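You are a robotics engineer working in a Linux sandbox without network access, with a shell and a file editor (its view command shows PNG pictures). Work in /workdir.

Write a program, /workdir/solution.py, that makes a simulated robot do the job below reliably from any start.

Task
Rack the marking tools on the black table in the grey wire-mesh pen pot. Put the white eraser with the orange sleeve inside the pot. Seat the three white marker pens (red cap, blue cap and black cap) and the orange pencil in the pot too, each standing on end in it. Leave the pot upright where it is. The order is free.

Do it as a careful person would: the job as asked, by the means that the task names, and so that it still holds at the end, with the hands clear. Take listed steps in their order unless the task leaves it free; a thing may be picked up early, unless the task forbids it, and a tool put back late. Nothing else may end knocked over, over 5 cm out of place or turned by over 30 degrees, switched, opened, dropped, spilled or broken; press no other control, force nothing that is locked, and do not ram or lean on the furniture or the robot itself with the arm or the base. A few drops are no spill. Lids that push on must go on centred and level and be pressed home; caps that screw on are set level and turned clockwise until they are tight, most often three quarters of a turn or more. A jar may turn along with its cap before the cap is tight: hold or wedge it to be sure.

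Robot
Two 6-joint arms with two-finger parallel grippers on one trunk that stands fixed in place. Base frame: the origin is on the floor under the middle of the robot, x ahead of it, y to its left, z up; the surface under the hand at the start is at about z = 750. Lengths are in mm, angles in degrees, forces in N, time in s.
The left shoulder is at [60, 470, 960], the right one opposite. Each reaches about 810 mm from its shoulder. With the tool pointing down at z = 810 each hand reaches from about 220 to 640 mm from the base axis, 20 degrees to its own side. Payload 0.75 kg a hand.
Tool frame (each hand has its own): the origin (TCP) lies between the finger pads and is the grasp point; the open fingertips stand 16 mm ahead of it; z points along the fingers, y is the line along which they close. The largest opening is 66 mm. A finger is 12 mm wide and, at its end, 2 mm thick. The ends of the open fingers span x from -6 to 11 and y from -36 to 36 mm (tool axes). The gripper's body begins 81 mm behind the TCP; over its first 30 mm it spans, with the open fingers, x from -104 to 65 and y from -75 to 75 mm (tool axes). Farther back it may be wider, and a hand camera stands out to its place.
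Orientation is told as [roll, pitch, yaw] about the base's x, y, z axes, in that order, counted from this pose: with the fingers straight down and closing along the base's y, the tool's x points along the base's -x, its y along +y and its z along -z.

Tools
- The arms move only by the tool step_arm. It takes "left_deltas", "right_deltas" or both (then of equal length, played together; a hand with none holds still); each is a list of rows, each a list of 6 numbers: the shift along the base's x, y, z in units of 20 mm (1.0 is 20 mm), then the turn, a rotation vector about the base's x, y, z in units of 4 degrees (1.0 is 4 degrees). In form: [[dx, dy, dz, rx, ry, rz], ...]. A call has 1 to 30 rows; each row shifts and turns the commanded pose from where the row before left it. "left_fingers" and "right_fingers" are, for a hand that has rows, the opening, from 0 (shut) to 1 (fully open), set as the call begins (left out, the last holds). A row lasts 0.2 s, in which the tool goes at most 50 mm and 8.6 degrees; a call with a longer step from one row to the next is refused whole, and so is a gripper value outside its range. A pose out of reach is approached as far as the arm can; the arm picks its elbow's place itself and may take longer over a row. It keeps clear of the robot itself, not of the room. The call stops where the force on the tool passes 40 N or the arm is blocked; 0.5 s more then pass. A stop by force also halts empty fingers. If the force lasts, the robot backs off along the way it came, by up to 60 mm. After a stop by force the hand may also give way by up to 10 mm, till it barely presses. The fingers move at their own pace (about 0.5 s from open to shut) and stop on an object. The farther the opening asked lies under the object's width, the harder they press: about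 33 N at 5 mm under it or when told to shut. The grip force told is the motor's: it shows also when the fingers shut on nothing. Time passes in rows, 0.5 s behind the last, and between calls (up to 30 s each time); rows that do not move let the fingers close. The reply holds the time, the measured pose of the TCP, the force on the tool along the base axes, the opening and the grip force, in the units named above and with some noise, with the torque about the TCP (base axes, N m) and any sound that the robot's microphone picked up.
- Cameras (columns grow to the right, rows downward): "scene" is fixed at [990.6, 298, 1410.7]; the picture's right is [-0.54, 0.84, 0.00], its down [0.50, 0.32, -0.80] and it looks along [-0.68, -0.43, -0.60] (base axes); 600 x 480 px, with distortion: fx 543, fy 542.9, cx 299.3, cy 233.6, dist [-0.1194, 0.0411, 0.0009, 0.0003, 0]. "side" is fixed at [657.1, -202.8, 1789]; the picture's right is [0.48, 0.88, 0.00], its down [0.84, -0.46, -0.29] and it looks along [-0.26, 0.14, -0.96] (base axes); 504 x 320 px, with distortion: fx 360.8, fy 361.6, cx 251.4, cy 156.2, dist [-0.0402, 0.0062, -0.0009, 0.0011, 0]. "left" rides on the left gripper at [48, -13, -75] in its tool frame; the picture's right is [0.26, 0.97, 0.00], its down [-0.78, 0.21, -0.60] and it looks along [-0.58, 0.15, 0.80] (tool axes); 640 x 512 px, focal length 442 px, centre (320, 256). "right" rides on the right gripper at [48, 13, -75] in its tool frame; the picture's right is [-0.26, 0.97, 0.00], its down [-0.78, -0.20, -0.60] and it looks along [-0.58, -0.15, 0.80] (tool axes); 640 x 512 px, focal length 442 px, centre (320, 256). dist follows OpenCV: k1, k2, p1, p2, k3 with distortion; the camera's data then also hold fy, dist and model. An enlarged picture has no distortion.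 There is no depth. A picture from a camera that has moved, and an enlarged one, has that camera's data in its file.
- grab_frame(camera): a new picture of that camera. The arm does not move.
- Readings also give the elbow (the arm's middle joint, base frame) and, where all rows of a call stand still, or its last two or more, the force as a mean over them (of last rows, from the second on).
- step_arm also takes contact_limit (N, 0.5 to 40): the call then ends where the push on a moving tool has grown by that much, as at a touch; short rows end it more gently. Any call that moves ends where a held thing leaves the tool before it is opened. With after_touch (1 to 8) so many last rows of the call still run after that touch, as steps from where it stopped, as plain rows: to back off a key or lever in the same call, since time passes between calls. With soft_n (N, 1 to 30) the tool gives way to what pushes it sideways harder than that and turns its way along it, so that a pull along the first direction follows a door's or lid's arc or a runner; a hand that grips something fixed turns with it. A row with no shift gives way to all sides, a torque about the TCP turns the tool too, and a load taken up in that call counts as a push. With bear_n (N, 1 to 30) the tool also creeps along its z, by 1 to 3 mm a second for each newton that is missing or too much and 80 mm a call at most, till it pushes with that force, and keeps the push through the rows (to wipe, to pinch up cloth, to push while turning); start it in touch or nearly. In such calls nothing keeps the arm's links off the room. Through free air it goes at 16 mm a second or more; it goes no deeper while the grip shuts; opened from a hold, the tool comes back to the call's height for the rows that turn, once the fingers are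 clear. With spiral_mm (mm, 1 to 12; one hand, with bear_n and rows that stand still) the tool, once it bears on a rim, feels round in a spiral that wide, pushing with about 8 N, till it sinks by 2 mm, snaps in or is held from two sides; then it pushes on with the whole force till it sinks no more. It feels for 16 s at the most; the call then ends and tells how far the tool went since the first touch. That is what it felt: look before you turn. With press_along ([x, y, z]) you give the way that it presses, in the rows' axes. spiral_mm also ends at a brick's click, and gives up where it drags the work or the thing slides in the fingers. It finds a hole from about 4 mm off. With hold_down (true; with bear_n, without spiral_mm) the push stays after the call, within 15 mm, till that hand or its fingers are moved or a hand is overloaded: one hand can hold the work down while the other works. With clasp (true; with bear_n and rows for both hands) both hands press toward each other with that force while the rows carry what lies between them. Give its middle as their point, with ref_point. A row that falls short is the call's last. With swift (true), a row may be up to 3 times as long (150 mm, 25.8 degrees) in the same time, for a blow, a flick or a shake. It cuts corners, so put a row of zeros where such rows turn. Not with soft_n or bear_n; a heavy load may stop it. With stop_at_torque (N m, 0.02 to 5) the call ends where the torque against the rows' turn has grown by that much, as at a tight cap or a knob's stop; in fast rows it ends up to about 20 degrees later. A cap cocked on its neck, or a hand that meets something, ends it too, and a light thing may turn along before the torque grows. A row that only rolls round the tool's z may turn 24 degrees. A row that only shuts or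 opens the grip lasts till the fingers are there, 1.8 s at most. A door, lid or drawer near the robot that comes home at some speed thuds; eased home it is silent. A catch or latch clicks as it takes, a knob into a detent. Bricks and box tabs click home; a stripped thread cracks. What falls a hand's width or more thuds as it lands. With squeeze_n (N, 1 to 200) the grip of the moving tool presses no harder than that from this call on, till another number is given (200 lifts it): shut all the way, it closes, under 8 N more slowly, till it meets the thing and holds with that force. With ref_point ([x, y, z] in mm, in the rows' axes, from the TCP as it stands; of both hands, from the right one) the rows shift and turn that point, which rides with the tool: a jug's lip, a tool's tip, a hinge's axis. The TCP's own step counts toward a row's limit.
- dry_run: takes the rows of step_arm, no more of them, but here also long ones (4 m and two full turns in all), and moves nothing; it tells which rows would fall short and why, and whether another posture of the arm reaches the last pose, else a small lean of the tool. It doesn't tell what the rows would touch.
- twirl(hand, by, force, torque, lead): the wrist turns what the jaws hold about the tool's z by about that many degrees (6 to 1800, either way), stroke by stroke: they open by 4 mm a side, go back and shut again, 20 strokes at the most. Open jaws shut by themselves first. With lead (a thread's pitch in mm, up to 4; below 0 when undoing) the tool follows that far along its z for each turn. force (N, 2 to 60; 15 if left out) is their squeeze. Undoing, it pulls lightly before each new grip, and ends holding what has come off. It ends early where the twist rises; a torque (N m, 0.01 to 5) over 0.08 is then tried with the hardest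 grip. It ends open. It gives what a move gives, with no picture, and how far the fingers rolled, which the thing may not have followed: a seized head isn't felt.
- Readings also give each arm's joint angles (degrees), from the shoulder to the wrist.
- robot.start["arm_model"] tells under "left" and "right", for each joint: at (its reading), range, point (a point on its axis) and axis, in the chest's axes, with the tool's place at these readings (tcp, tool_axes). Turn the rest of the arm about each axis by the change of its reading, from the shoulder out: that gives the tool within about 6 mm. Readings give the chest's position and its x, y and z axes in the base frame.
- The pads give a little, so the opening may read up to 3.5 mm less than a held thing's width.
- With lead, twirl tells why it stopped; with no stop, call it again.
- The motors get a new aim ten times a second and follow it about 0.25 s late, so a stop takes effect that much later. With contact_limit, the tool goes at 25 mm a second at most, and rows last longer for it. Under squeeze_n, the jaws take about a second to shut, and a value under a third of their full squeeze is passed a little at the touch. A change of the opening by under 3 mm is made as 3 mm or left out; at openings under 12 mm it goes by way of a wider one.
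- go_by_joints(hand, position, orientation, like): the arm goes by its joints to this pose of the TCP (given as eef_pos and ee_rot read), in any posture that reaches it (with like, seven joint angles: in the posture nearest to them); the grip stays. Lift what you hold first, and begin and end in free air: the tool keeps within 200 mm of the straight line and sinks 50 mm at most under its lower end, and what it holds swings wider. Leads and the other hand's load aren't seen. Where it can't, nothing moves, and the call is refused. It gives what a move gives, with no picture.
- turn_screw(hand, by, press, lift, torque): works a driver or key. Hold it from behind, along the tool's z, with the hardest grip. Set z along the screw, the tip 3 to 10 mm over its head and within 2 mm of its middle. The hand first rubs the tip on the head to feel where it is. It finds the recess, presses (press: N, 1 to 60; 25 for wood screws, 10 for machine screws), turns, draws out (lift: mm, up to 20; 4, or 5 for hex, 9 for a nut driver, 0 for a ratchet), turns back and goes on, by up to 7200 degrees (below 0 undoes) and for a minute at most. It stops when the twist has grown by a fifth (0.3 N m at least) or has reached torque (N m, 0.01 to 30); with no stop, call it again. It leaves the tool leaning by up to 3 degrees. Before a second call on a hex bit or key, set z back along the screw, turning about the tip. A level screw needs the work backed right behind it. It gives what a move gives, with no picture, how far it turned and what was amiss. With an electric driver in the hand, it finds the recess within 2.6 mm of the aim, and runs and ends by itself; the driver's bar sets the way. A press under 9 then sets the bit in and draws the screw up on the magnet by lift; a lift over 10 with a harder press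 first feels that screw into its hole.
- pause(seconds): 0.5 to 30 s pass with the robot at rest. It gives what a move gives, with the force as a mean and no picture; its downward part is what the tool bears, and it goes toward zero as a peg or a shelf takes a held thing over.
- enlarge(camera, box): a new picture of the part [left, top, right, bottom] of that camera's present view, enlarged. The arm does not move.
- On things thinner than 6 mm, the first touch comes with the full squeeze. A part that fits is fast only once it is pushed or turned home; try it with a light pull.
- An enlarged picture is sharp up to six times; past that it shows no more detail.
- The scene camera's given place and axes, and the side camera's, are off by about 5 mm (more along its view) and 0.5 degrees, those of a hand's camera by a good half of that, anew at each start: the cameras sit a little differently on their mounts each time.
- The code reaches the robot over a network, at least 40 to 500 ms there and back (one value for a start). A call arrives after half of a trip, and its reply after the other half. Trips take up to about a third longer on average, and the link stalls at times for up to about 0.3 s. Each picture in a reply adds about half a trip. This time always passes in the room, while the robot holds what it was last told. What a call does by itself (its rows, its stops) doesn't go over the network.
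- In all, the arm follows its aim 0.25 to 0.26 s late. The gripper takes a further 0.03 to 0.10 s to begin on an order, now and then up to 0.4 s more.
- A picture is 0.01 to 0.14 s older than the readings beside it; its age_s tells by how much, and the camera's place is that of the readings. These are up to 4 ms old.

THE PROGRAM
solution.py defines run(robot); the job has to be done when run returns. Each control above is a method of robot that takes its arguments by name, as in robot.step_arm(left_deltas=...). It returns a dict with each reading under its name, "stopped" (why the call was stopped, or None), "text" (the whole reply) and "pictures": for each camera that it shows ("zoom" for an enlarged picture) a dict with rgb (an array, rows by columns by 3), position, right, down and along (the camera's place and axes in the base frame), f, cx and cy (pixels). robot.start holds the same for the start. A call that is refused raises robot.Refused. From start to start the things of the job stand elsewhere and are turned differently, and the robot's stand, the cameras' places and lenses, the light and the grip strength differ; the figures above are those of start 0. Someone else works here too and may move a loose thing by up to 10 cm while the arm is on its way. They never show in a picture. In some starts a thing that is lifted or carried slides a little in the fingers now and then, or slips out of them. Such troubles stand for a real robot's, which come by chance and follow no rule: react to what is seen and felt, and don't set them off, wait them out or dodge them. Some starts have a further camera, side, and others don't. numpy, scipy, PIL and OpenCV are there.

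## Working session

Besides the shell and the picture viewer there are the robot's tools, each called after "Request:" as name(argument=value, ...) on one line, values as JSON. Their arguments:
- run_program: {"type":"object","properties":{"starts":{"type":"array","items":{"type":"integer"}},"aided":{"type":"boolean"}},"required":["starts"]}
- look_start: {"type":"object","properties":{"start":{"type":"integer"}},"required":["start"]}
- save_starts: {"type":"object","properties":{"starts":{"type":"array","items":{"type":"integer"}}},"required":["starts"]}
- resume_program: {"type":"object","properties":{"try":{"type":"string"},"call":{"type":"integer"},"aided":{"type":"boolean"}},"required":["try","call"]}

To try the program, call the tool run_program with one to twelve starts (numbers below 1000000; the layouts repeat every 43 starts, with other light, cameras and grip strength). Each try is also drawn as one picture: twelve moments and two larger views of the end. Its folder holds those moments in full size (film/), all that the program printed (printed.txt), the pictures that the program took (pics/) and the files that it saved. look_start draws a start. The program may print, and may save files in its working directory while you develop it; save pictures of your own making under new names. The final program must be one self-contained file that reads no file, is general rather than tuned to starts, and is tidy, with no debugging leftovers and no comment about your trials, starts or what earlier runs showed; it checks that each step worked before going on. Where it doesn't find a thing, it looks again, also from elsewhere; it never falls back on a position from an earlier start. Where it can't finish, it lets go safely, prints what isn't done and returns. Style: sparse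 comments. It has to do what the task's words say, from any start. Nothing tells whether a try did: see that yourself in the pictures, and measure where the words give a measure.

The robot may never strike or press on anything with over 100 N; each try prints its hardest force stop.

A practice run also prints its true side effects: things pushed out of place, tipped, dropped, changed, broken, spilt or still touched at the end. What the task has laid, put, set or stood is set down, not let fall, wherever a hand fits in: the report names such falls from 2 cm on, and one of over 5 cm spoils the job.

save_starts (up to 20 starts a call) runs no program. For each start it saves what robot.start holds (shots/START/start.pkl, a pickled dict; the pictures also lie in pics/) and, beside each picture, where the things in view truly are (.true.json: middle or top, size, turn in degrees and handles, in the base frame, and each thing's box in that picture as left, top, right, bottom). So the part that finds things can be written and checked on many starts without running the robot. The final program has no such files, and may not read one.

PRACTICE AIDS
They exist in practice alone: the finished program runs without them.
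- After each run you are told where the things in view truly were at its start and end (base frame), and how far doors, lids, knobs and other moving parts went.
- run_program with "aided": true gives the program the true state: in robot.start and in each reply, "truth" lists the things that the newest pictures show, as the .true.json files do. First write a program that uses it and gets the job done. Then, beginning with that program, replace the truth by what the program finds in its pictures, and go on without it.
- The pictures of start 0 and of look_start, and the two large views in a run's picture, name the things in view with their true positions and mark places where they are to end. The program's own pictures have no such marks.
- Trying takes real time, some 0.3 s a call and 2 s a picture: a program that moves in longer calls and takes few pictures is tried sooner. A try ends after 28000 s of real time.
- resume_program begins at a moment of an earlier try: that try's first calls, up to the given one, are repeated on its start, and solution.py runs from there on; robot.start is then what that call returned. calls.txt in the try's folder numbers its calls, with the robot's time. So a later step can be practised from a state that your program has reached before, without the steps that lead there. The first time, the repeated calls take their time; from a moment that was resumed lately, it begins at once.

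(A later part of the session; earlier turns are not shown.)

Request:
run_program(starts=[882168,489240,814651,990181,262150,945662,165470,390853,259550,400253,571174,602820], aided=true)

```text
start 882168: the program ran to its end; ended at 640 s after 323 calls; force stops 0; side effects: none; picture: runs/021_start882168/film.png
truly, at the start (base frame, mm): eraser middle [488.0, -127.0, 756.0], turned -162.0 degrees; pen pot middle [519.0, 162.0, 799.0], turned -10.0 degrees; marker pen middle [632.0, 258.0, 759.0], turned -23.0 degrees; marker pen middle [252.0, 142.0, 759.0], turned -101.0 degrees; marker pen middle [464.0, -232.0, 759.0], turned -136.0 degrees; orange pencil middle [339.0, -11.0, 753.0], turned 114.0 degrees; white tailor's chalk middle [300.0, -129.0, 753.0], turned -90.0 degrees
truly, at the end (base frame, mm): eraser middle [518.0, 149.0, 785.0], turned -3.0 degrees; pen pot middle [519.0, 162.0, 799.0], turned -10.0 degrees; marker pen middle [538.0, 149.0, 821.0], turned -121.0 degrees; marker pen middle [541.0, 172.0, 821.0], turned -110.0 degrees; marker pen middle [495.0, 160.0, 821.0], turned 72.0 degrees; orange pencil middle [524.0, 189.0, 818.0], turned 73.0 degrees; white tailor's chalk middle [300.0, -129.0, 753.0], turned -90.0 degrees
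cpu 103 calls 323 pictures 98 attempts {'eraser': 3, 'pencil': 1, 'red

start 489240: the program ran to its end; ended at 677 s after 291 calls; force stops 0; side effects: none; picture: runs/021_start489240/film.png
truly, at the start (base frame, mm): eraser middle [403.0, 86.0, 756.0], turned -169.0 degrees; pen pot middle [537.0, 149.0, 799.0], turned -130.0 degrees; marker pen middle [564.0, 346.0, 759.0], turned 141.0 degrees; marker pen middle [326.0, 352.0, 759.0], turned -105.0 degrees; marker pen middle [359.0, -111.0, 759.0], turned 145.0 degrees; orange pencil middle [266.0, 91.0, 753.0], turned 24.0 degrees; white tailor's chalk middle [300.0, -36.0, 753.0], turned -90.0 degrees
truly, at the end (base frame, mm): eraser middle [545.0, 148.0, 785.0], turned -90.0 degrees; pen pot middle [538.0, 150.0, 799.0], turned -129.0 degrees; marker pen middle [552.0, 167.0, 821.0], turned -87.0 degrees; marker pen middle [536.0, 126.0, 822.0], turned -7.0 degrees; marker pen middle [521.0, 144.0, 818.0], turned 79.0 degrees; orange pencil middle [554.0, 134.0, 813.0], turned -116.0 degrees
the black marker isn't where it was | the pencil or the pot has shifted | cpu 93 calls 291 pictures 96 attempts {'eraser': 2, 'pencil': 2, 'red

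start 814651: the program ran to its end; ended at 1105 s after 456 calls; force stops 0; side effects: none; picture: runs/021_start814651/film.png
truly, at the start (base frame, mm): eraser middle [367.0, -205.0, 756.0], turned 175.0 degrees; pen pot middle [450.0, -61.0, 799.0], turned -90.0 degrees; marker pen middle [563.0, 156.0, 759.0], turned -137.0 degrees; marker pen middle [395.0, 78.0, 759.0], turned -133.0 degrees; marker pen middle [457.0, -268.0, 759.0], turned -166.0 degrees; orange pencil middle [301.0, -63.0, 753.0], turned 88.0 degrees; white tailor's chalk middle [300.0, -261.0, 753.0], turned -90.0 degrees; narrow cloth offcut middle [665.0, -279.0, 751.0], its own corners [[595.0, -225.0, 751.0], [649.0, -328.0, 752.0], [732.0, -299.0, 750.0], [734.0, -245.0, 762.0]], 100% lying open; curl of ravelled yarn middle [702.0, -253.0, 755.0], its own corners [[703.0, -241.0, 753.0], [689.0, -254.0, 751.0], [698.0, -264.0, 755.0], [720.0, -255.0, 760.0]], 100% lying open; frayed cloth sliver middle [709.0, -232.0, 756.0], its own corners [[696.0, -219.0, 751.0], [716.0, -250.0, 762.0], [718.0, -244.0, 761.0], [705.0, -221.0, 753.0]], 100% lying open
truly, at the end (base frame, mm): eraser middle [367.0, -205.0, 756.0], turned 175.0 degrees; pen pot middle [450.0, -61.0, 799.0], turned -90.0 degrees; marker pen middle [467.0, -46.0, 821.0], turned -86.0 degrees; marker pen middle [446.0, -37.0, 821.0], turned -21.0 degrees; marker pen middle [436.0, -72.0, 821.0], turned -11.0 degrees; orange pencil middle [462.0, -78.0, 815.0], turned 111.0 degrees
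the eraser isn't where it was | the eraser can't be found | the eraser can't be found | the eraser can't be found | the eraser can't be found | the black marker isn't where it was | Not done: the eraser isn't in the pot. | cpu 118 calls 456 pictures 203 attempts {'eraser': 17, 'pencil': 1, 'r

start 990181: the program ran to its end; ended at 1166 s after 434 calls; force stops 1, the hardest at 40 N; side effects: none; picture: runs/021_start990181/film.png
truly, at the start (base frame, mm): eraser middle [529.0, -32.0, 756.0], turned -76.0 degrees; pen pot middle [581.0, 128.0, 799.0], turned -154.0 degrees; marker pen middle [712.0, 240.0, 759.0], turned 177.0 degrees; marker pen middle [443.0, 317.0, 759.0], turned -129.0 degrees; marker pen middle [588.0, -51.0, 759.0], turned -103.0 degrees; orange pencil middle [381.0, 46.0, 753.0], turned 20.0 degrees
truly, at the end (base frame, mm): eraser middle [597.0, 115.0, 785.0], turned 88.0 degrees; pen pot middle [579.0, 127.0, 799.0], turned -153.0 degrees; marker pen middle [603.0, 136.0, 821.0], turned -90.0 degrees; marker pen middle [577.0, 108.0, 821.0], turned 1.0 degrees; marker pen middle [570.0, 147.0, 821.0], turned -85.0 degrees; orange pencil middle [553.0, 129.0, 817.0], turned 4.0 degrees
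the red marker or the pot doesn't keep still | the red marker or the pot doesn't keep still | the red marker or the pot doesn't keep still | the red marker or the pot doesn't keep still | cpu 114 calls 434 pictures 141 attempts {'eraser': 2, 'pencil': 1, 're

start 262150: the program ran to its end; ended at 535 s after 264 calls; force stops 0; side effects: none; picture: runs/021_start262150/film.png
truly, at the start (base frame, mm): eraser middle [537.0, -218.0, 756.0], turned 128.0 degrees; pen pot middle [455.0, 41.0, 799.0], turned -165.0 degrees; marker pen middle [589.0, 213.0, 759.0], turned -51.0 degrees; marker pen middle [295.0, 225.0, 759.0], turned 8.0 degrees; marker pen middle [421.0, -145.0, 759.0], turned -123.0 degrees; orange pencil middle [291.0, -14.0, 753.0], turned 55.0 degrees; white tailor's chalk middle [330.0, -150.0, 753.0], turned -90.0 degrees
truly, at the end (base frame, mm): eraser middle [468.0, 56.0, 785.0], turned -114.0 degrees; pen pot middle [455.0, 41.0, 799.0], turned -164.0 degrees; marker pen middle [478.0, 31.0, 821.0], turned -105.0 degrees; marker pen middle [460.0, 19.0, 821.0], turned 18.0 degrees; marker pen middle [440.0, 51.0, 821.0], turned 18.0 degrees; orange pencil middle [434.0, 22.0, 818.0], turned -130.0 degrees; white tailor's chalk middle [330.0, -150.0, 753.0], turned -90.0 degrees
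the black marker isn't where it was | cpu 76 calls 264 pictures 79 attempts {'eraser': 2, 'pencil': 1, 'red

start 945662: the program ran to its end; ended at 1051 s after 541 calls; force stops 0; side effects: none; picture: runs/021_start945662/film.png
truly, at the start (base frame, mm): eraser middle [470.0, 104.0, 756.0], turned 4.0 degrees; pen pot middle [462.0, 193.0, 799.0], turned -156.0 degrees; marker pen middle [611.0, 249.0, 759.0], turned 117.0 degrees; marker pen middle [274.0, 339.0, 759.0], turned 150.0 degrees; marker pen middle [419.0, -138.0, 759.0], turned 47.0 degrees; orange pencil middle [311.0, 251.0, 753.0], turned 163.0 degrees; white tailor's chalk middle [300.0, -29.0, 753.0], turned -90.0 degrees
truly, at the end (base frame, mm): eraser middle [463.0, 178.0, 785.0], turned 171.0 degrees; pen pot middle [462.0, 193.0, 799.0], turned -155.0 degrees; marker pen middle [589.0, 205.0, 759.0], turned -5.0 degrees; marker pen middle [486.0, 188.0, 821.0], turned -118.0 degrees; marker pen middle [480.0, 210.0, 821.0], turned -95.0 degrees; orange pencil middle [455.0, 194.0, 806.0], turned 62.0 degrees
the red marker isn't where it was | [109] TEXT ['stopped in row 6 (left hand): the held thing left the too | the left arm stopped: stopped in row 6 (left hand): the held thing lef | [134] TEXT ['stopped in row 22 (left hand): the held thing left the to | the left arm stopped: stopped in row 22 (left hand): the held thing le | the red marker isn't where it was | the red marker can't be found | the red marker isn't where it was | the red marker can't be found | the red marker isn't where it was | Not done: the red marker isn't in the pot. | cpu 194 calls 541 pictures 196 attempts {'eraser': 2, 'pencil': 2, 're

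start 165470: the program ran to its end; ended at 641 s after 362 calls; force stops 0; side effects: none; picture: runs/021_start165470/film.png
truly, at the start (base frame, mm): eraser middle [470.0, 104.0, 756.0], turned 4.0 degrees; pen pot middle [462.0, 193.0, 799.0], turned -156.0 degrees; marker pen middle [611.0, 249.0, 759.0], turned 117.0 degrees; marker pen middle [274.0, 339.0, 759.0], turned 151.0 degrees; marker pen middle [419.0, -138.0, 759.0], turned 47.0 degrees; orange pencil middle [311.0, 251.0, 753.0], turned 163.0 degrees; white tailor's chalk middle [300.0, -29.0, 753.0], turned -90.0 degrees
truly, at the end (base frame, mm): eraser middle [475.0, 181.0, 785.0], turned 73.0 degrees; pen pot middle [462.0, 193.0, 799.0], turned -156.0 degrees; marker pen middle [486.0, 202.0, 821.0], turned -117.0 degrees; marker pen middle [458.0, 171.0, 821.0], turned -56.0 degrees; marker pen middle [442.0, 196.0, 821.0], turned -115.0 degrees; orange pencil middle [461.0, 220.0, 817.0], turned -91.0 degrees
the blue marker isn't where it was | cpu 93 calls 362 pictures 112 attempts {'eraser': 2, 'pencil': 2, 'red

start 390853: the program ran to its end; ended at 659 s after 343 calls; force stops 0; side effects: none; picture: runs/021_start390853/film.png
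truly, at the start (base frame, mm): eraser middle [532.0, -206.0, 756.0], turned 94.0 degrees; pen pot middle [500.0, -78.0, 799.0], turned -90.0 degrees; marker pen middle [556.0, 125.0, 759.0], turned -73.0 degrees; marker pen middle [421.0, 152.0, 759.0], turned 62.0 degrees; marker pen middle [532.0, -315.0, 759.0], turned -41.0 degrees; orange pencil middle [373.0, -144.0, 753.0], turned 62.0 degrees; white tailor's chalk middle [350.0, -278.0, 753.0], turned -90.0 degrees
truly, at the end (base frame, mm): eraser middle [504.0, -77.0, 785.0], turned 108.0 degrees; pen pot middle [501.0, -78.0, 799.0], turned -90.0 degrees; marker pen middle [497.0, -54.0, 821.0], turned -58.0 degrees; marker pen middle [518.0, -93.0, 821.0], turned 71.0 degrees; marker pen middle [488.0, -95.0, 821.0], turned -22.0 degrees; orange pencil middle [474.0, -76.0, 817.0], turned -3.0 degrees; white tailor's chalk middle [350.0, -278.0, 753.0], turned -90.0 degrees
the red marker isn't where it was | the red marker isn't where it was | the pencil or the pot has shifted | cpu 95 calls 343 pictures 112 attempts {'eraser': 2, 'pencil': 2, 'red

start 259550: the program ran to its end; ended at 752 s after 363 calls; force stops 0; side effects: none; picture: runs/021_start259550/film.png
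truly, at the start (base frame, mm): eraser middle [503.0, 48.0, 756.0], turned 143.0 degrees; pen pot middle [486.0, 239.0, 799.0], turned 14.0 degrees; marker pen middle [543.0, 408.0, 759.0], turned -88.0 degrees; marker pen middle [397.0, 365.0, 759.0], turned 147.0 degrees; marker pen middle [383.0, -48.0, 759.0], turned 88.0 degrees; orange pencil middle [267.0, 274.0, 753.0], turned -127.0 degrees; white tailor's chalk middle [300.0, 59.0, 753.0], turned -90.0 degrees
truly, at the end (base frame, mm): eraser middle [485.0, 251.0, 785.0], turned -174.0 degrees; pen pot middle [485.0, 244.0, 799.0], turned 14.0 degrees; marker pen middle [508.0, 244.0, 821.0], turned -109.0 degrees; marker pen middle [493.0, 223.0, 821.0], turned 12.0 degrees; marker pen middle [463.0, 233.0, 821.0], turned -57.0 degrees; orange pencil middle [464.0, 262.0, 817.0], turned -68.0 degrees
the eraser isn't where it was | the black marker or the pot has shifted | the pencil or the pot has shifted | cpu 107 calls 363 pictures 126 attempts {'eraser': 4, 'pencil': 2, 're

start 400253: the program ran to its end; ended at 455 s after 262 calls; force stops 0; side effects: none; picture: runs/021_start400253/film.png
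truly, at the start (base frame, mm): eraser middle [578.0, 165.0, 756.0], turned 173.0 degrees; pen pot middle [499.0, 266.0, 799.0], turned -106.0 degrees; marker pen middle [602.0, 403.0, 759.0], turned 166.0 degrees; marker pen middle [390.0, 366.0, 759.0], turned -98.0 degrees; marker pen middle [365.0, -73.0, 759.0], turned 105.0 degrees; orange pencil middle [268.0, 62.0, 753.0], turned 41.0 degrees; white tailor's chalk middle [300.0, -12.0, 753.0], turned -90.0 degrees
truly, at the end (base frame, mm): eraser middle [509.0, 275.0, 785.0], turned -67.0 degrees; pen pot middle [499.0, 266.0, 799.0], turned -105.0 degrees; marker pen middle [521.0, 254.0, 821.0], turned -100.0 degrees; marker pen middle [501.0, 245.0, 821.0], turned 9.0 degrees; marker pen middle [483.0, 274.0, 821.0], turned -115.0 degrees; orange pencil middle [480.0, 247.0, 817.0], turned -133.0 degrees
cpu 72 calls 262 pictures 80 attempts {'eraser': 3, 'pencil': 1, 'red

start 571174: the program ran to its end; ended at 591 s after 287 calls; force stops 0; side effects: none; picture: runs/021_start571174/film.png
truly, at the start (base frame, mm): eraser middle [385.0, -333.0, 756.0], turned 95.0 degrees; pen pot middle [450.0, -180.0, 799.0], turned -90.0 degrees; marker pen middle [601.0, 50.0, 759.0], turned 59.0 degrees; marker pen middle [422.0, 70.0, 759.0], turned 167.0 degrees; marker pen middle [270.0, -428.0, 759.0], turned -90.0 degrees; orange pencil middle [325.0, -83.0, 753.0], turned 94.0 degrees; white tailor's chalk middle [300.0, -380.0, 753.0], turned -90.0 degrees
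truly, at the end (base frame, mm): eraser middle [454.0, -177.0, 785.0], turned 112.0 degrees; pen pot middle [450.0, -180.0, 799.0], turned -90.0 degrees; marker pen middle [468.0, -193.0, 821.0], turned -64.0 degrees; marker pen middle [448.0, -159.0, 821.0], turned -51.0 degrees; marker pen middle [437.0, -200.0, 821.0], turned -11.0 degrees; orange pencil middle [425.0, -171.0, 818.0], turned 149.0 degrees; white tailor's chalk middle [300.0, -380.0, 753.0], turned -90.0 degrees
cpu 69 calls 287 pictures 81 attempts {'eraser': 2, 'pencil': 1, 'red

start 602820: the program ran to its end; ended at 710 s after 356 calls; force stops 1, the hardest at 40 N; side effects: none; picture: runs/021_start602820/film.png
truly, at the start (base frame, mm): eraser middle [532.0, 120.0, 756.0], turned -24.0 degrees; pen pot middle [569.0, 245.0, 799.0], turned -97.0 degrees; marker pen middle [452.0, 356.0, 759.0], turned -86.0 degrees; marker pen middle [243.0, 350.0, 759.0], turned 81.0 degrees; marker pen middle [434.0, 87.0, 759.0], turned -85.0 degrees; orange pencil middle [350.0, 197.0, 753.0], turned -41.0 degrees; narrow cloth offcut middle [665.0, -329.0, 751.0], its own corners [[595.0, -275.0, 751.0], [649.0, -378.0, 752.0], [732.0, -349.0, 750.0], [734.0, -295.0, 762.0]], 100% lying open
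truly, at the end (base frame, mm): eraser middle [580.0, 231.0, 785.0], turned 122.0 degrees; pen pot middle [571.0, 246.0, 799.0], turned -99.0 degrees; marker pen middle [594.0, 253.0, 821.0], turned -80.0 degrees; marker pen middle [573.0, 271.0, 821.0], turned -81.0 degrees; marker pen middle [550.0, 247.0, 821.0], turned -3.0 degrees; orange pencil middle [553.0, 226.0, 818.0], turned -147.0 degrees
the eraser isn't where it was | the pencil isn't where it was | cpu 80 calls 356 pictures 101 attempts {'eraser': 4, 'pencil': 3, 'red
```

```bash
cd /workdir/dev && ls && cat brief.sh && ./brief.sh 021_start814651 200 | head -120
```

```text
a_geom.py
b_view.py
brief.sh
build.sh
c_model.py
cal.pkl
d_search.py
dv.py
e_kin.py
f_belief.py
g_arm.py
h_eyes.py
i_plan.py
j_job.py
kin.py
load.py
meas.py
meas2.py
mont.py
old
p1.py
p2.py
p3.py
p4.py
p5.py
probe_lib.py
sub.py
t1.py
t10.py
t11.py
t12.py
t13.py
t14.py
t15.py
t16.py
t17.py
t18.py
t19.py
t2.py
t20.py
t21.py
t22.py
t23.py
t24.py
t25.py
t26.py
t27.py
t28.py
t29.py
t3.py
t30.py
t31.py
t32.py
t33.py
t34.py
t35.py
t36.py
t37.py
t38.py
t39.py
t4.py
t40.py
t41.py
t42.py
t43.py
t44.py
t45.py
t46.py
t47.py
t48.py
t49.py
t5.py
t50.py
t51.py
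t52.py
t6.py
t7.py
t8.py
t9.py
x1.py
x2.py
x3.py
z_debug.py
#!/bin/bash
# brief.sh run : key events only
grep -vE '^\[[0-9]+\] (t=|go |travel|pursue)|^lay |^   TRUE|^(left|right|scene|side) ' /workdir/runs/$1/dbg.txt | cut -c1-${2:-150}
[1] jump left
[2] jump right
[3] discover pot[-10.5  -3.1  -0. ]; era[-9.6  2.6 -0. ]; pen[-6.1  2.2  0.6]; red[-8.4 -4.8  0. ]; blu[-5.9 -2.2  0. ]; bla[-118.6   67.     0. ]
===== eraser
plan right cost 0.0 stand slant 48 tool [ 382. -206.  767.] az 176 cpu 19
plan right cost 0.2 stand slant 55 tool [ 340. -198.  768.] az -5 cpu 27
the eraser isn't where it was
!!!!! RECOVER 28
===== eraser
[34] discover eraser NOT FOUND
[35] discover eraser NOT FOUND
[36] discover eraser NOT FOUND
[37] discover eraser NOT FOUND
[38] discover eraser NOT FOUND
[39] discover eraser NOT FOUND
[40] discover eraser NOT FOUND
[41] discover eraser NOT FOUND
[42] discover eraser NOT FOUND
[43] discover eraser NOT FOUND
[44] discover eraser NOT FOUND
[45] discover eraser NOT FOUND
[46] discover eraser NOT FOUND
[47] discover eraser NOT FOUND
[48] discover eraser NOT FOUND
[49] discover eraser NOT FOUND
[66] discover eraser NOT FOUND
[68] discover eraser NOT FOUND
[70] discover eraser NOT FOUND
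[72] discover eraser NOT FOUND
[74] discover eraser NOT FOUND
[76] discover eraser NOT FOUND
[78] discover eraser NOT FOUND
[80] discover eraser NOT FOUND
[82] discover eraser NOT FOUND
[85] discover eraser NOT FOUND
[87] discover eraser NOT FOUND
[89] discover eraser NOT FOUND
[91] discover eraser NOT FOUND
[93] discover eraser NOT FOUND
[95] discover eraser NOT FOUND
the eraser can't be found
!!!!! RECOVER 95
===== eraser
[99] discover eraser NOT FOUND
[100] discover eraser NOT FOUND
[101] discover eraser NOT FOUND
[102] discover eraser NOT FOUND
[103] discover eraser NOT FOUND
[104] discover eraser NOT FOUND
[105] discover eraser NOT FOUND
[106] discover eraser NOT FOUND
[107] discover eraser NOT FOUND
[108] discover eraser NOT FOUND
[109] discover eraser NOT FOUND
[110] discover eraser NOT FOUND
[111] discover eraser NOT FOUND
[112] discover eraser NOT FOUND
[113] discover eraser NOT FOUND
[114] discover eraser NOT FOUND
[116] discover eraser NOT FOUND
[118] discover eraser NOT FOUND
[120] discover eraser NOT FOUND
[122] discover eraser NOT FOUND
[124] discover eraser NOT FOUND
[126] discover eraser NOT FOUND
[128] discover eraser NOT FOUND
[130] discover eraser NOT FOUND
[132] discover eraser NOT FOUND
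[135] discover eraser NOT FOUND
[137] discover eraser NOT FOUND
[139] discover eraser NOT FOUND
[141] discover eraser NOT FOUND
[143] discover eraser NOT FOUND
[145] discover eraser NOT FOUND
the eraser can't be found
!!!!! RECOVER 145
[149] discover eraser NOT FOUND
===== eraser
[150] discover eraser NOT FOUND
[151] discover eraser NOT FOUND
[152] discover eraser NOT FOUND
[153] discover eraser NOT FOUND
[154] discover eraser NOT FOUND
[155] discover eraser NOT FOUND
[156] discover eraser NOT FOUND
[157] discover eraser NOT FOUND
[158] discover eraser NOT FOUND
[159] discover eraser NOT FOUND
[160] discover eraser NOT FOUND
[161] discover eraser NOT FOUND
[162] discover eraser NOT FOUND
[163] discover eraser NOT FOUND
[164] discover eraser NOT FOUND
[165] discover eraser NOT FOUND
[182] discover eraser NOT FOUND
[184] discover eraser NOT FOUND
[186] discover eraser NOT FOUND
[188] discover eraser NOT FOUND
[190] discover eraser NOT FOUND
[192] discover eraser NOT FOUND
[194] discover eraser NOT FOUND
[196] discover eraser NOT FOUND
[198] discover eraser NOT FOUND
[216] discover eraser NOT FOUND
[218] discover eraser NOT FOUND
[220] discover eraser NOT FOUND
[222] discover eraser NOT FOUND
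[224] discover eraser NOT FOUND
[226] discover eraser NOT FOUND
the eraser can't be found
!!!!! RECOVER 226
===== eraser
[230] discover eraser NOT FOUND
[231] discover eraser NOT FOUND
[232] discover eraser NOT FOUND
[233] discover eraser NOT FOUND
[234] discover eraser NOT FOUND
[235] discover eraser NOT FOUND
[236] discover eraser NOT FOUND
[237] discover eraser NOT FOUND
```

```bash
cd /workdir/dev && cat h_eyes.py
```

```text
# ---------------------------------------------------------------- looking

ENOUGH = {"pot": 0.2, "eraser": 0.5, "pencil": 0.42, "red marker": 0.42, "blue marker": 0.42, "black marker": 0.33}
FAVOUR = 0.12
HELD = spread(3, 0.5, 3, 1, 4, 1)
LOOSE = spread(3, 3, 2, 4, 4, 4)
FLOOR = TABLE + POT.floor
PINCH = vec(2, 0, 10)


def tinted(view, pose):
    """Whether a marker's barrel has a red or a blue cap at either end."""
    for option in (pose, twin("black marker", pose)):
        cap = strip(view, option, 28, 60, vec(-3, 0, 3))
        if cap is not None:
            r, g, b = cap.mean((0, 1))
            if max(r - max(g, b), b - r) > 0.3 * (cap.mean() + 25):
                return True
    return False


def runs_on_white(view, name, pose):
    """Whether the white of a marker's barrel goes on over its cap or past its butt."""
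    surface = pose.moved(8 * unit(np.cross(pose.R[:, 0], np.cross(view.pose.p - pose.p, pose.R[:, 0]))))
    parts = [strip(view, surface, *x, vec(-4, 0, 4), name) for x in ((-50, 10), (30, 58), (-66.5, -62.5), (-90, -74))]
    barrel, cap, butt, beyond = (math.nan if part is None else np.median(part.min(2)) for part in parts)
    return cap > 0.75 * barrel or butt > 0.75 * barrel and beyond > 0.75 * barrel


def inside(name, pose, pot, margin=0.0):
    balls = placed(SHAPES[name].balls, pose)
    low = balls[balls[:, 2] < TABLE + POT.height]
    return len(low) > 0 and (norm(low[:, :2] - pot[:2], axis=1) + low[:, 3]).max() < POT.inner + margin


def pen_guesses(name, pose, pot):
    """Ways in which a pen may have come to stand in the pot."""
    room, (foot, top) = POT.inner - SHAPES[name].radius, ends(name, pose)
    flips = (1,) if on_end(pose) and inside(name, pose, pot, 6) else (1, -1)
    fine, coarse = (spots[norm(spots, axis=1) < room + 1] for spots in (grid(35, 3.5), grid(32, 8)))
    rim = [room * bearing(a)[:2] for a in np.radians(np.arange(0, 360, 10))]
    lines = [(a, a) for a in fine] + [((foot - pot)[:2], b) for b in fine] + [(a, b) for a in coarse for b in rim]
    for a, b in lines:
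        way = unit(vec(*(b - a), POT.height - POT.floor))
        middle = vec(*(pot[:2] + a), FLOOR + 1) + way * SHAPES[name].length / 2
        for flip in flips:
            yield Pose(middle, rot_of(turn_between(top - foot, way)) @ pose.R @ np.diag([flip, flip, 1]))


def eraser_guesses(pot):
    """Ways in which the eraser may stand, lean or lie in the pot."""
    chance = np.random.default_rng(0)
    for _ in range(4500):
        pitch = chance.choice([0, math.pi / 2, -math.pi / 2, chance.uniform(-1.4, 1.4), chance.uniform(-1.4, 1.4)])
        R = rot_z(chance.uniform(0, 2 * math.pi)) @ rot_y(pitch) @ rot_of((chance.choice([0, 0, math.pi / 2]), 0, 0))
        spot = (POT.inner - 8 - 14 * math.cos(pitch)) * chance.uniform(-1, 1, 2)
        pose = Pose((*(pot[:2] + spot), FLOOR + np.abs(R[2]) @ Eraser.half), R)
        if inside("eraser", pose, pot, -1):
            yield pose


class Eyes:
    def __init__(self, robot, belief, arms):
        self.robot, self.belief, self.arms = robot, belief, arms
        pictures = robot.start["pictures"]
        self.fixed = {camera: View(pictures[camera], camera) for camera in ("scene", "side") if camera in pictures}
        self.racked, self.facing, self.backgrounds = [], {}, {}
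        self.ruled_out, self.sightings = ({name: [] for name in SHAPES} for _ in range(2))
        self.bare = self.clear = None

    def view(self, camera, about=None, reach=0):
        """A new picture, if asked enlarged about a point; None where that point is out of the picture."""
        if about is None:
            picture = self.robot.grab_frame(camera=camera)["pictures"][camera]
        else:
            wide = self.fixed[camera]
            wide.pose = self.belief.camera(wide)
            uv, half = wide.pixels(about), max(reach * wide.scale(about), 20)
            if np.any(uv < 0) or np.any(uv > wide.size):
                return None
            box = np.r_[np.maximum(uv - half, 0), np.minimum(uv + half, wide.size - 1)]
            picture = self.robot.enlarge(camera=camera, box=[int(v) for v in box])["pictures"]["zoom"]
        view = View(picture, camera)
        if camera in HANDS:
            self.belief.arm_at(camera, view.told @ self.belief.mount[camera].inv())
        self.furnish(view)
        if camera in HANDS:
            hide_fingers(view, self.belief.tool(camera), self.arms.opening[camera])
        return view

    def views(self, hand, about, reach):
        views = [self.view(hand)] + [self.view(camera, about, reach) for camera in self.fixed]
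        return [view for view in views if view]

    def furnish(self, *views):
        for view in views:
            view.pose, view.blockers = self.belief.camera(view), self.belief.balls()
            for hand in HANDS:
                if hand != view.camera:
                    gripper = np.vstack([finger_balls(self.arms.opening[hand]), body_balls(hand)])
                    view.blockers[hand] = np.vstack([placed(gripper, self.belief.tool(hand)),
                                                     link_balls(hand, self.belief.q[hand])])

    def parking(self, hand):
        """The resting posture in which an arm hides the least of the table from the fixed cameras."""
        spots = np.array([(x, y, TABLE) for x in range(240, 721, 30) for y in range(-440, 441, 40)])
        options = []
        for waist in np.radians([8, 35, 55]) * SIDE[hand]:
            tool = Pose(SHOULDER[hand] + 220 * bearing(waist) + 30 * UP, pointing(waist, 0))
            q = solve(hand, tool)
            balls = np.vstack([placed(body_balls(hand), tool), link_balls(hand, q)]) + (0, 0, 0, 20)
            hidden = sum(behind(view.told.p, spots, balls).mean() for view in self.fixed.values())
            options.append((hidden + abs(waist) / 50, q))
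        return min(options, key=lambda entry: entry[0])[1]

    def plausible(self, view, name, match, pose):
        if match < ENOUGH[name] or name == "black marker" and tinted(view, pose):
            return False
        if name in CAPS and runs_on_white(view, name, pose):
            return False
        if name == "pot":
            return True
        own = placed(SHAPES[name].balls, pose)
        if any(np.mean(depths(own, balls) > 5) > 0.5 for balls in self.belief.balls([name]).values()):
            return False
        return "pot" not in self.belief.base or norm((pose.p - self.belief.pose("pot").p)[:2]) > 40

    def locate(self, view, name, reach=0):
        """The pose in which the view shows a thing, or None; reach widens the search on the table."""
        expected, cov = self.belief.pose(name), self.belief.doubt(view, name)
        sigma = math.sqrt(np.linalg.eigvalsh(cov[:3, :3])[-1])
        sight = 1 if reach else Trace(view, name, expected).in_sight()
        if sight < (0.3 if sigma < 8 else 0.15):
            return None
        fixed_in_place, options = self.belief.holder[name] or name in self.racked, []
        leeway = 2 * cov + spread(1, 1, 0.5, 0.3, 0.3, 0.5)
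        if fixed_in_place or sigma < 8:
            pose = refine([view], name, expected, leeway, 2 * sigma + 2)
            options.append((Trace(view, name, pose).match(), pose))
        if fixed_in_place:
            return options[0][1] if options[0][0] > 0.33 else None
        if on_end(expected):
            if not options or options[0][0] < 0.35:
                guesses = [expected.moved((*shift, 0)) for shift in sorted(grid(min(3 * sigma + 6, 45), 3), key=norm)]
                options = [pursue([view], name, guesses, spread(3, 3, 2, 1, 1, 4))]
            if options[0][0] > (0.35 if sigma < 8 else 0.45):
                return options[0][1]
        if options and options[0][0] > ENOUGH[name] + 0.25:
            return options[0][1]
        doubt = min(math.sqrt(cov[2, 2]), 8)
        if options:
            options = [(match + FAVOUR, pose) for match, pose in options]
            match, pose = slide(view, name, expected, doubt)
            options.append((match + FAVOUR / 2, pose))
            if name == "eraser" and not on_end(expected):
                options.append(settle(view, name, twin(name, expected), doubt))
        if sight > 0.7 or sigma >= 8 or name == "pot":
            options += search(view, [name], expected.p, min(3 * sigma + 12, 90) + reach, doubt, 2)[name]
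        options = [(match + 0.3 * Trace(view, name, pose).in_sight(), pose)
                   for match, pose in options if self.plausible(view, name, match, pose)]
        return max(options, key=lambda entry: entry[0])[1] if options else None

    def turn_about(self, view, name, pose):
        """Weighs up which way round the pencil or the black marker lies, and returns its pose in the view."""
        known = self.belief.pose(name)
        if pose.R[:, 0] @ known.R[:, 0] < 0:
            pose = twin(name, pose)
        evidence = right_way_round(view, name, pose) * min(view.scale(pose.p), 1.5)
        self.facing[name] = self.facing.get(name, 0) + float(np.clip(evidence, -3, 3))
        if self.facing[name] < 0:
            self.facing[name] *= -1
            self.belief.put(name, twin(name, known), on_table(name, 30, 15))
            pose = twin(name, pose)
        return settle(view, name, pose, 2)[1]

    def has_moved(self, view, name, pose):
        cov = self.belief.doubt(view, name)
        floor = 1.5 + 0.3 * math.sqrt(np.diag(cov)[:3].max())
        k = [0, 1] if name == "pot" else [0, 1, 5]
        miss = pose.minus(self.belief.pose(name))
        strain = miss[k] @ np.linalg.solve((cov + spread(floor, floor, 0, 0, 0, 2))[np.ix_(k, k)], miss[k])
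        return strain > 16 or name == "eraser" and norm(miss[3:5]) > 0.7

    def lay(self, name, pose, reach=40):
        if name == "pot" and name in self.belief.base:
            shift = (pose.p - self.belief.pose(name).p) * (1, 1, 0)
            for other in self.racked:
                self.belief.put(other, self.belief.pose(other).moved(shift), LOOSE)
        self.belief.put(name, resting(name, pose), on_table(name, reach, reach / 2))

    def observe(self, view, names=None, hunt=None):
        """Learns from a view and returns the things that it confirms; the small eraser is sought last."""
        belief, found = self.belief, {}
        names = names or [name for name in belief.base if name not in self.racked]
        if "eraser" in names and len(names) > 1 and not belief.holder["eraser"]:
            others = [name for name in names if name != "eraser"]
            return self.observe(view, others, hunt) | self.observe(view, ["eraser"], hunt)
        self.furnish(view)
        for name in names:
            pose = self.locate(view, name, 120 if name == hunt else 0)
            if pose is None:
                continue
            if not belief.holder[name] and name not in self.racked:
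                if name in ("pencil", "black marker"):
                    pose = self.turn_about(view, name, pose)
                if self.has_moved(view, name, pose):
                    self.lay(name, pose)
            found[name] = pose
        if not found or belief.learn(view, found):
            return set(found)
        for left_out in found if len(found) > 1 else ():
            rest = {name: pose for name, pose in found.items() if name != left_out}
            if belief.learn(view, rest, 25):
                return set(rest)
        return set()

    def shapes(self, names):
        return [placed(SHAPES[name].balls, self.belief.pose(name)) for name in names]

    def remember(self, view):
        self.backgrounds[view.camera] = view.without(self.shapes(self.belief.base))

    def mistaken(self, view, name, match, pose):
        """Whether a find has been ruled out, or was there already while the real thing lay elsewhere."""
        if any(norm(pose.p - place) < 25 for place in self.ruled_out[name]):
            return True
        background = self.backgrounds.get(view.camera)
        if not background or not self.sightings[name]:
            return False
        background.pose = self.belief.camera(background)
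        return Trace(background, name, pose).match() > 0.6 * match

    def candidates(self, view, names, *area):
        """For each name, the places where the view shows such a thing, apart from the things already known."""
        view = view.without(self.shapes(name for name in self.belief.base if name != "pot" or self.racked))
        return {name: [(match, pose) for match, pose in options
                       if self.plausible(view, name, match, pose) and not self.mistaken(view, name, match, pose)]
                for name, options in search(view, names, *area).items()}

    def discover(self, views, names, *area):
        """Searches views for things whose places aren't known; last for those that others are easily taken for."""
        found = {}
        for late in (False, True):
            group = [name for name in names if (name in ("eraser", "black marker")) == late]
            finds = [(*options[0], view, name) for view in views
                     for name, options in self.candidates(view, group, *area).items() if options]
            for _, pose, view, name in sorted(finds, key=lambda find: -find[0]):
                if name not in found:
                    found[name], self.facing[name] = (view, pose), 0.3
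                    self.lay(name, pose)
        for view in views:
            own = {name: pose for name, (source, pose) in found.items() if source is view}
            if own:
                self.belief.learn(view, own)

    def strays(self, view):
        """The things counted as racked that this view shows on the table."""
        return [name for name, options in self.candidates(view, self.racked).items()
                if options and options[0][0] > ENOUGH[name] + 0.1]

    def lose(self, name, for_good=False):
        """Forgets a thing's place, and shuns it if told to or if the thing was never seen there from near."""
        place = self.belief.pose(name).p
        if for_good:
            self.sightings[name].clear()
        if all(norm(place - other) > 25 for other in self.sightings[name]):
            self.ruled_out[name].append(place)
        self.belief.drop(name)

    def map_table(self, view):
        bare, littered = clutter_of(view, self.shapes(self.belief.base))
        self.bare, self.clear = Margin(bare), Margin(~littered)

    def confirm(self, hand, name):
        """False if a camera has the thing's place in sight, yet none finds it there."""
        in_sight = False
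        for camera in [hand, *self.fixed]:
            view = self.view(camera, None if camera == hand else self.belief.pose(name).p, 120)
            if view and name in self.observe(view):
                return True
            in_sight |= bool(view) and Trace(view, name, self.belief.pose(name)).in_sight() > 0.4
        return not in_sight

    def check_grip(self, views, name):
        """Finds how a held thing sits in the fingers, however it may have slid; returns all that the views confirm."""
        belief = self.belief
        hand = belief.holder[name]
        tool, grip = belief.tool(hand), belief.own_pose(name)
        self.furnish(*views)

        def allowed(option):
            end_on = norm(option.inv()(views[0].pose.p)[1:]) < SHAPES[name].radius + 3 and name != "eraser"
            return not end_on and abs(option.inv()(tool(PINCH))[0]) < SHAPES[name].length / 2 + 4

        guesses = [tool @ Pose(PINCH, rot_y(a)) @ Pose(-PINCH) @ grip @ Pose((slide, 0, 0))
                   for a in np.radians(np.arange(-44, 45, 2)) for slide in range(-24, 25, 6)]
        axes = np.kron(np.eye(2), tool.R)
        cov = axes @ (HELD + spread(0, 1, 0, 0, 0, 0)) @ axes.T
        score, pose = pursue(views, name, [tool @ grip, *filter(allowed, guesses)], cov, allowed)
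        if score > 0.28:
            belief.put(name, squared(tool.inv() @ pose), HELD, hand)
        return set().union(*(self.observe(view) for view in views))

    def see_pot(self, views):
        """Whether the views show the pot, where it was or else nearby."""
        in_place = [self.observe(view, ["pot"]) for view in views]
        return any(in_place) or any(self.observe(view, ["pot"], "pot") for view in views)

    def check_racked(self, views, name, thorough=False, enough=0.25):
        """Finds how a thing stands in the pot; False if it isn't seen there."""
        belief = self.belief
        pose, pot = belief.pose(name), belief.pose("pot").p
        others = np.vstack([*self.shapes(other for other in self.racked if other != name), NO_BALL])

        def allowed(option):
            return inside(name, option, pot, 4) and depths(placed(SHAPES[name].balls, option), others).max() < 6

        self.furnish(*views)
        score, found = pursue(views, name, [pose], LOOSE, allowed)
        if thorough or score < 0.4:
            guesses = eraser_guesses(pot) if name == "eraser" else pen_guesses(name, pose, pot)
            score, found = pursue(views, name, [pose] + [guess for guess in guesses if allowed(guess)], LOOSE, allowed)
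        if score < enough:
            return False
        belief.put(name, found, spread(1.5, 1.5, 1.5, 2, 2, 2))
        return True
```

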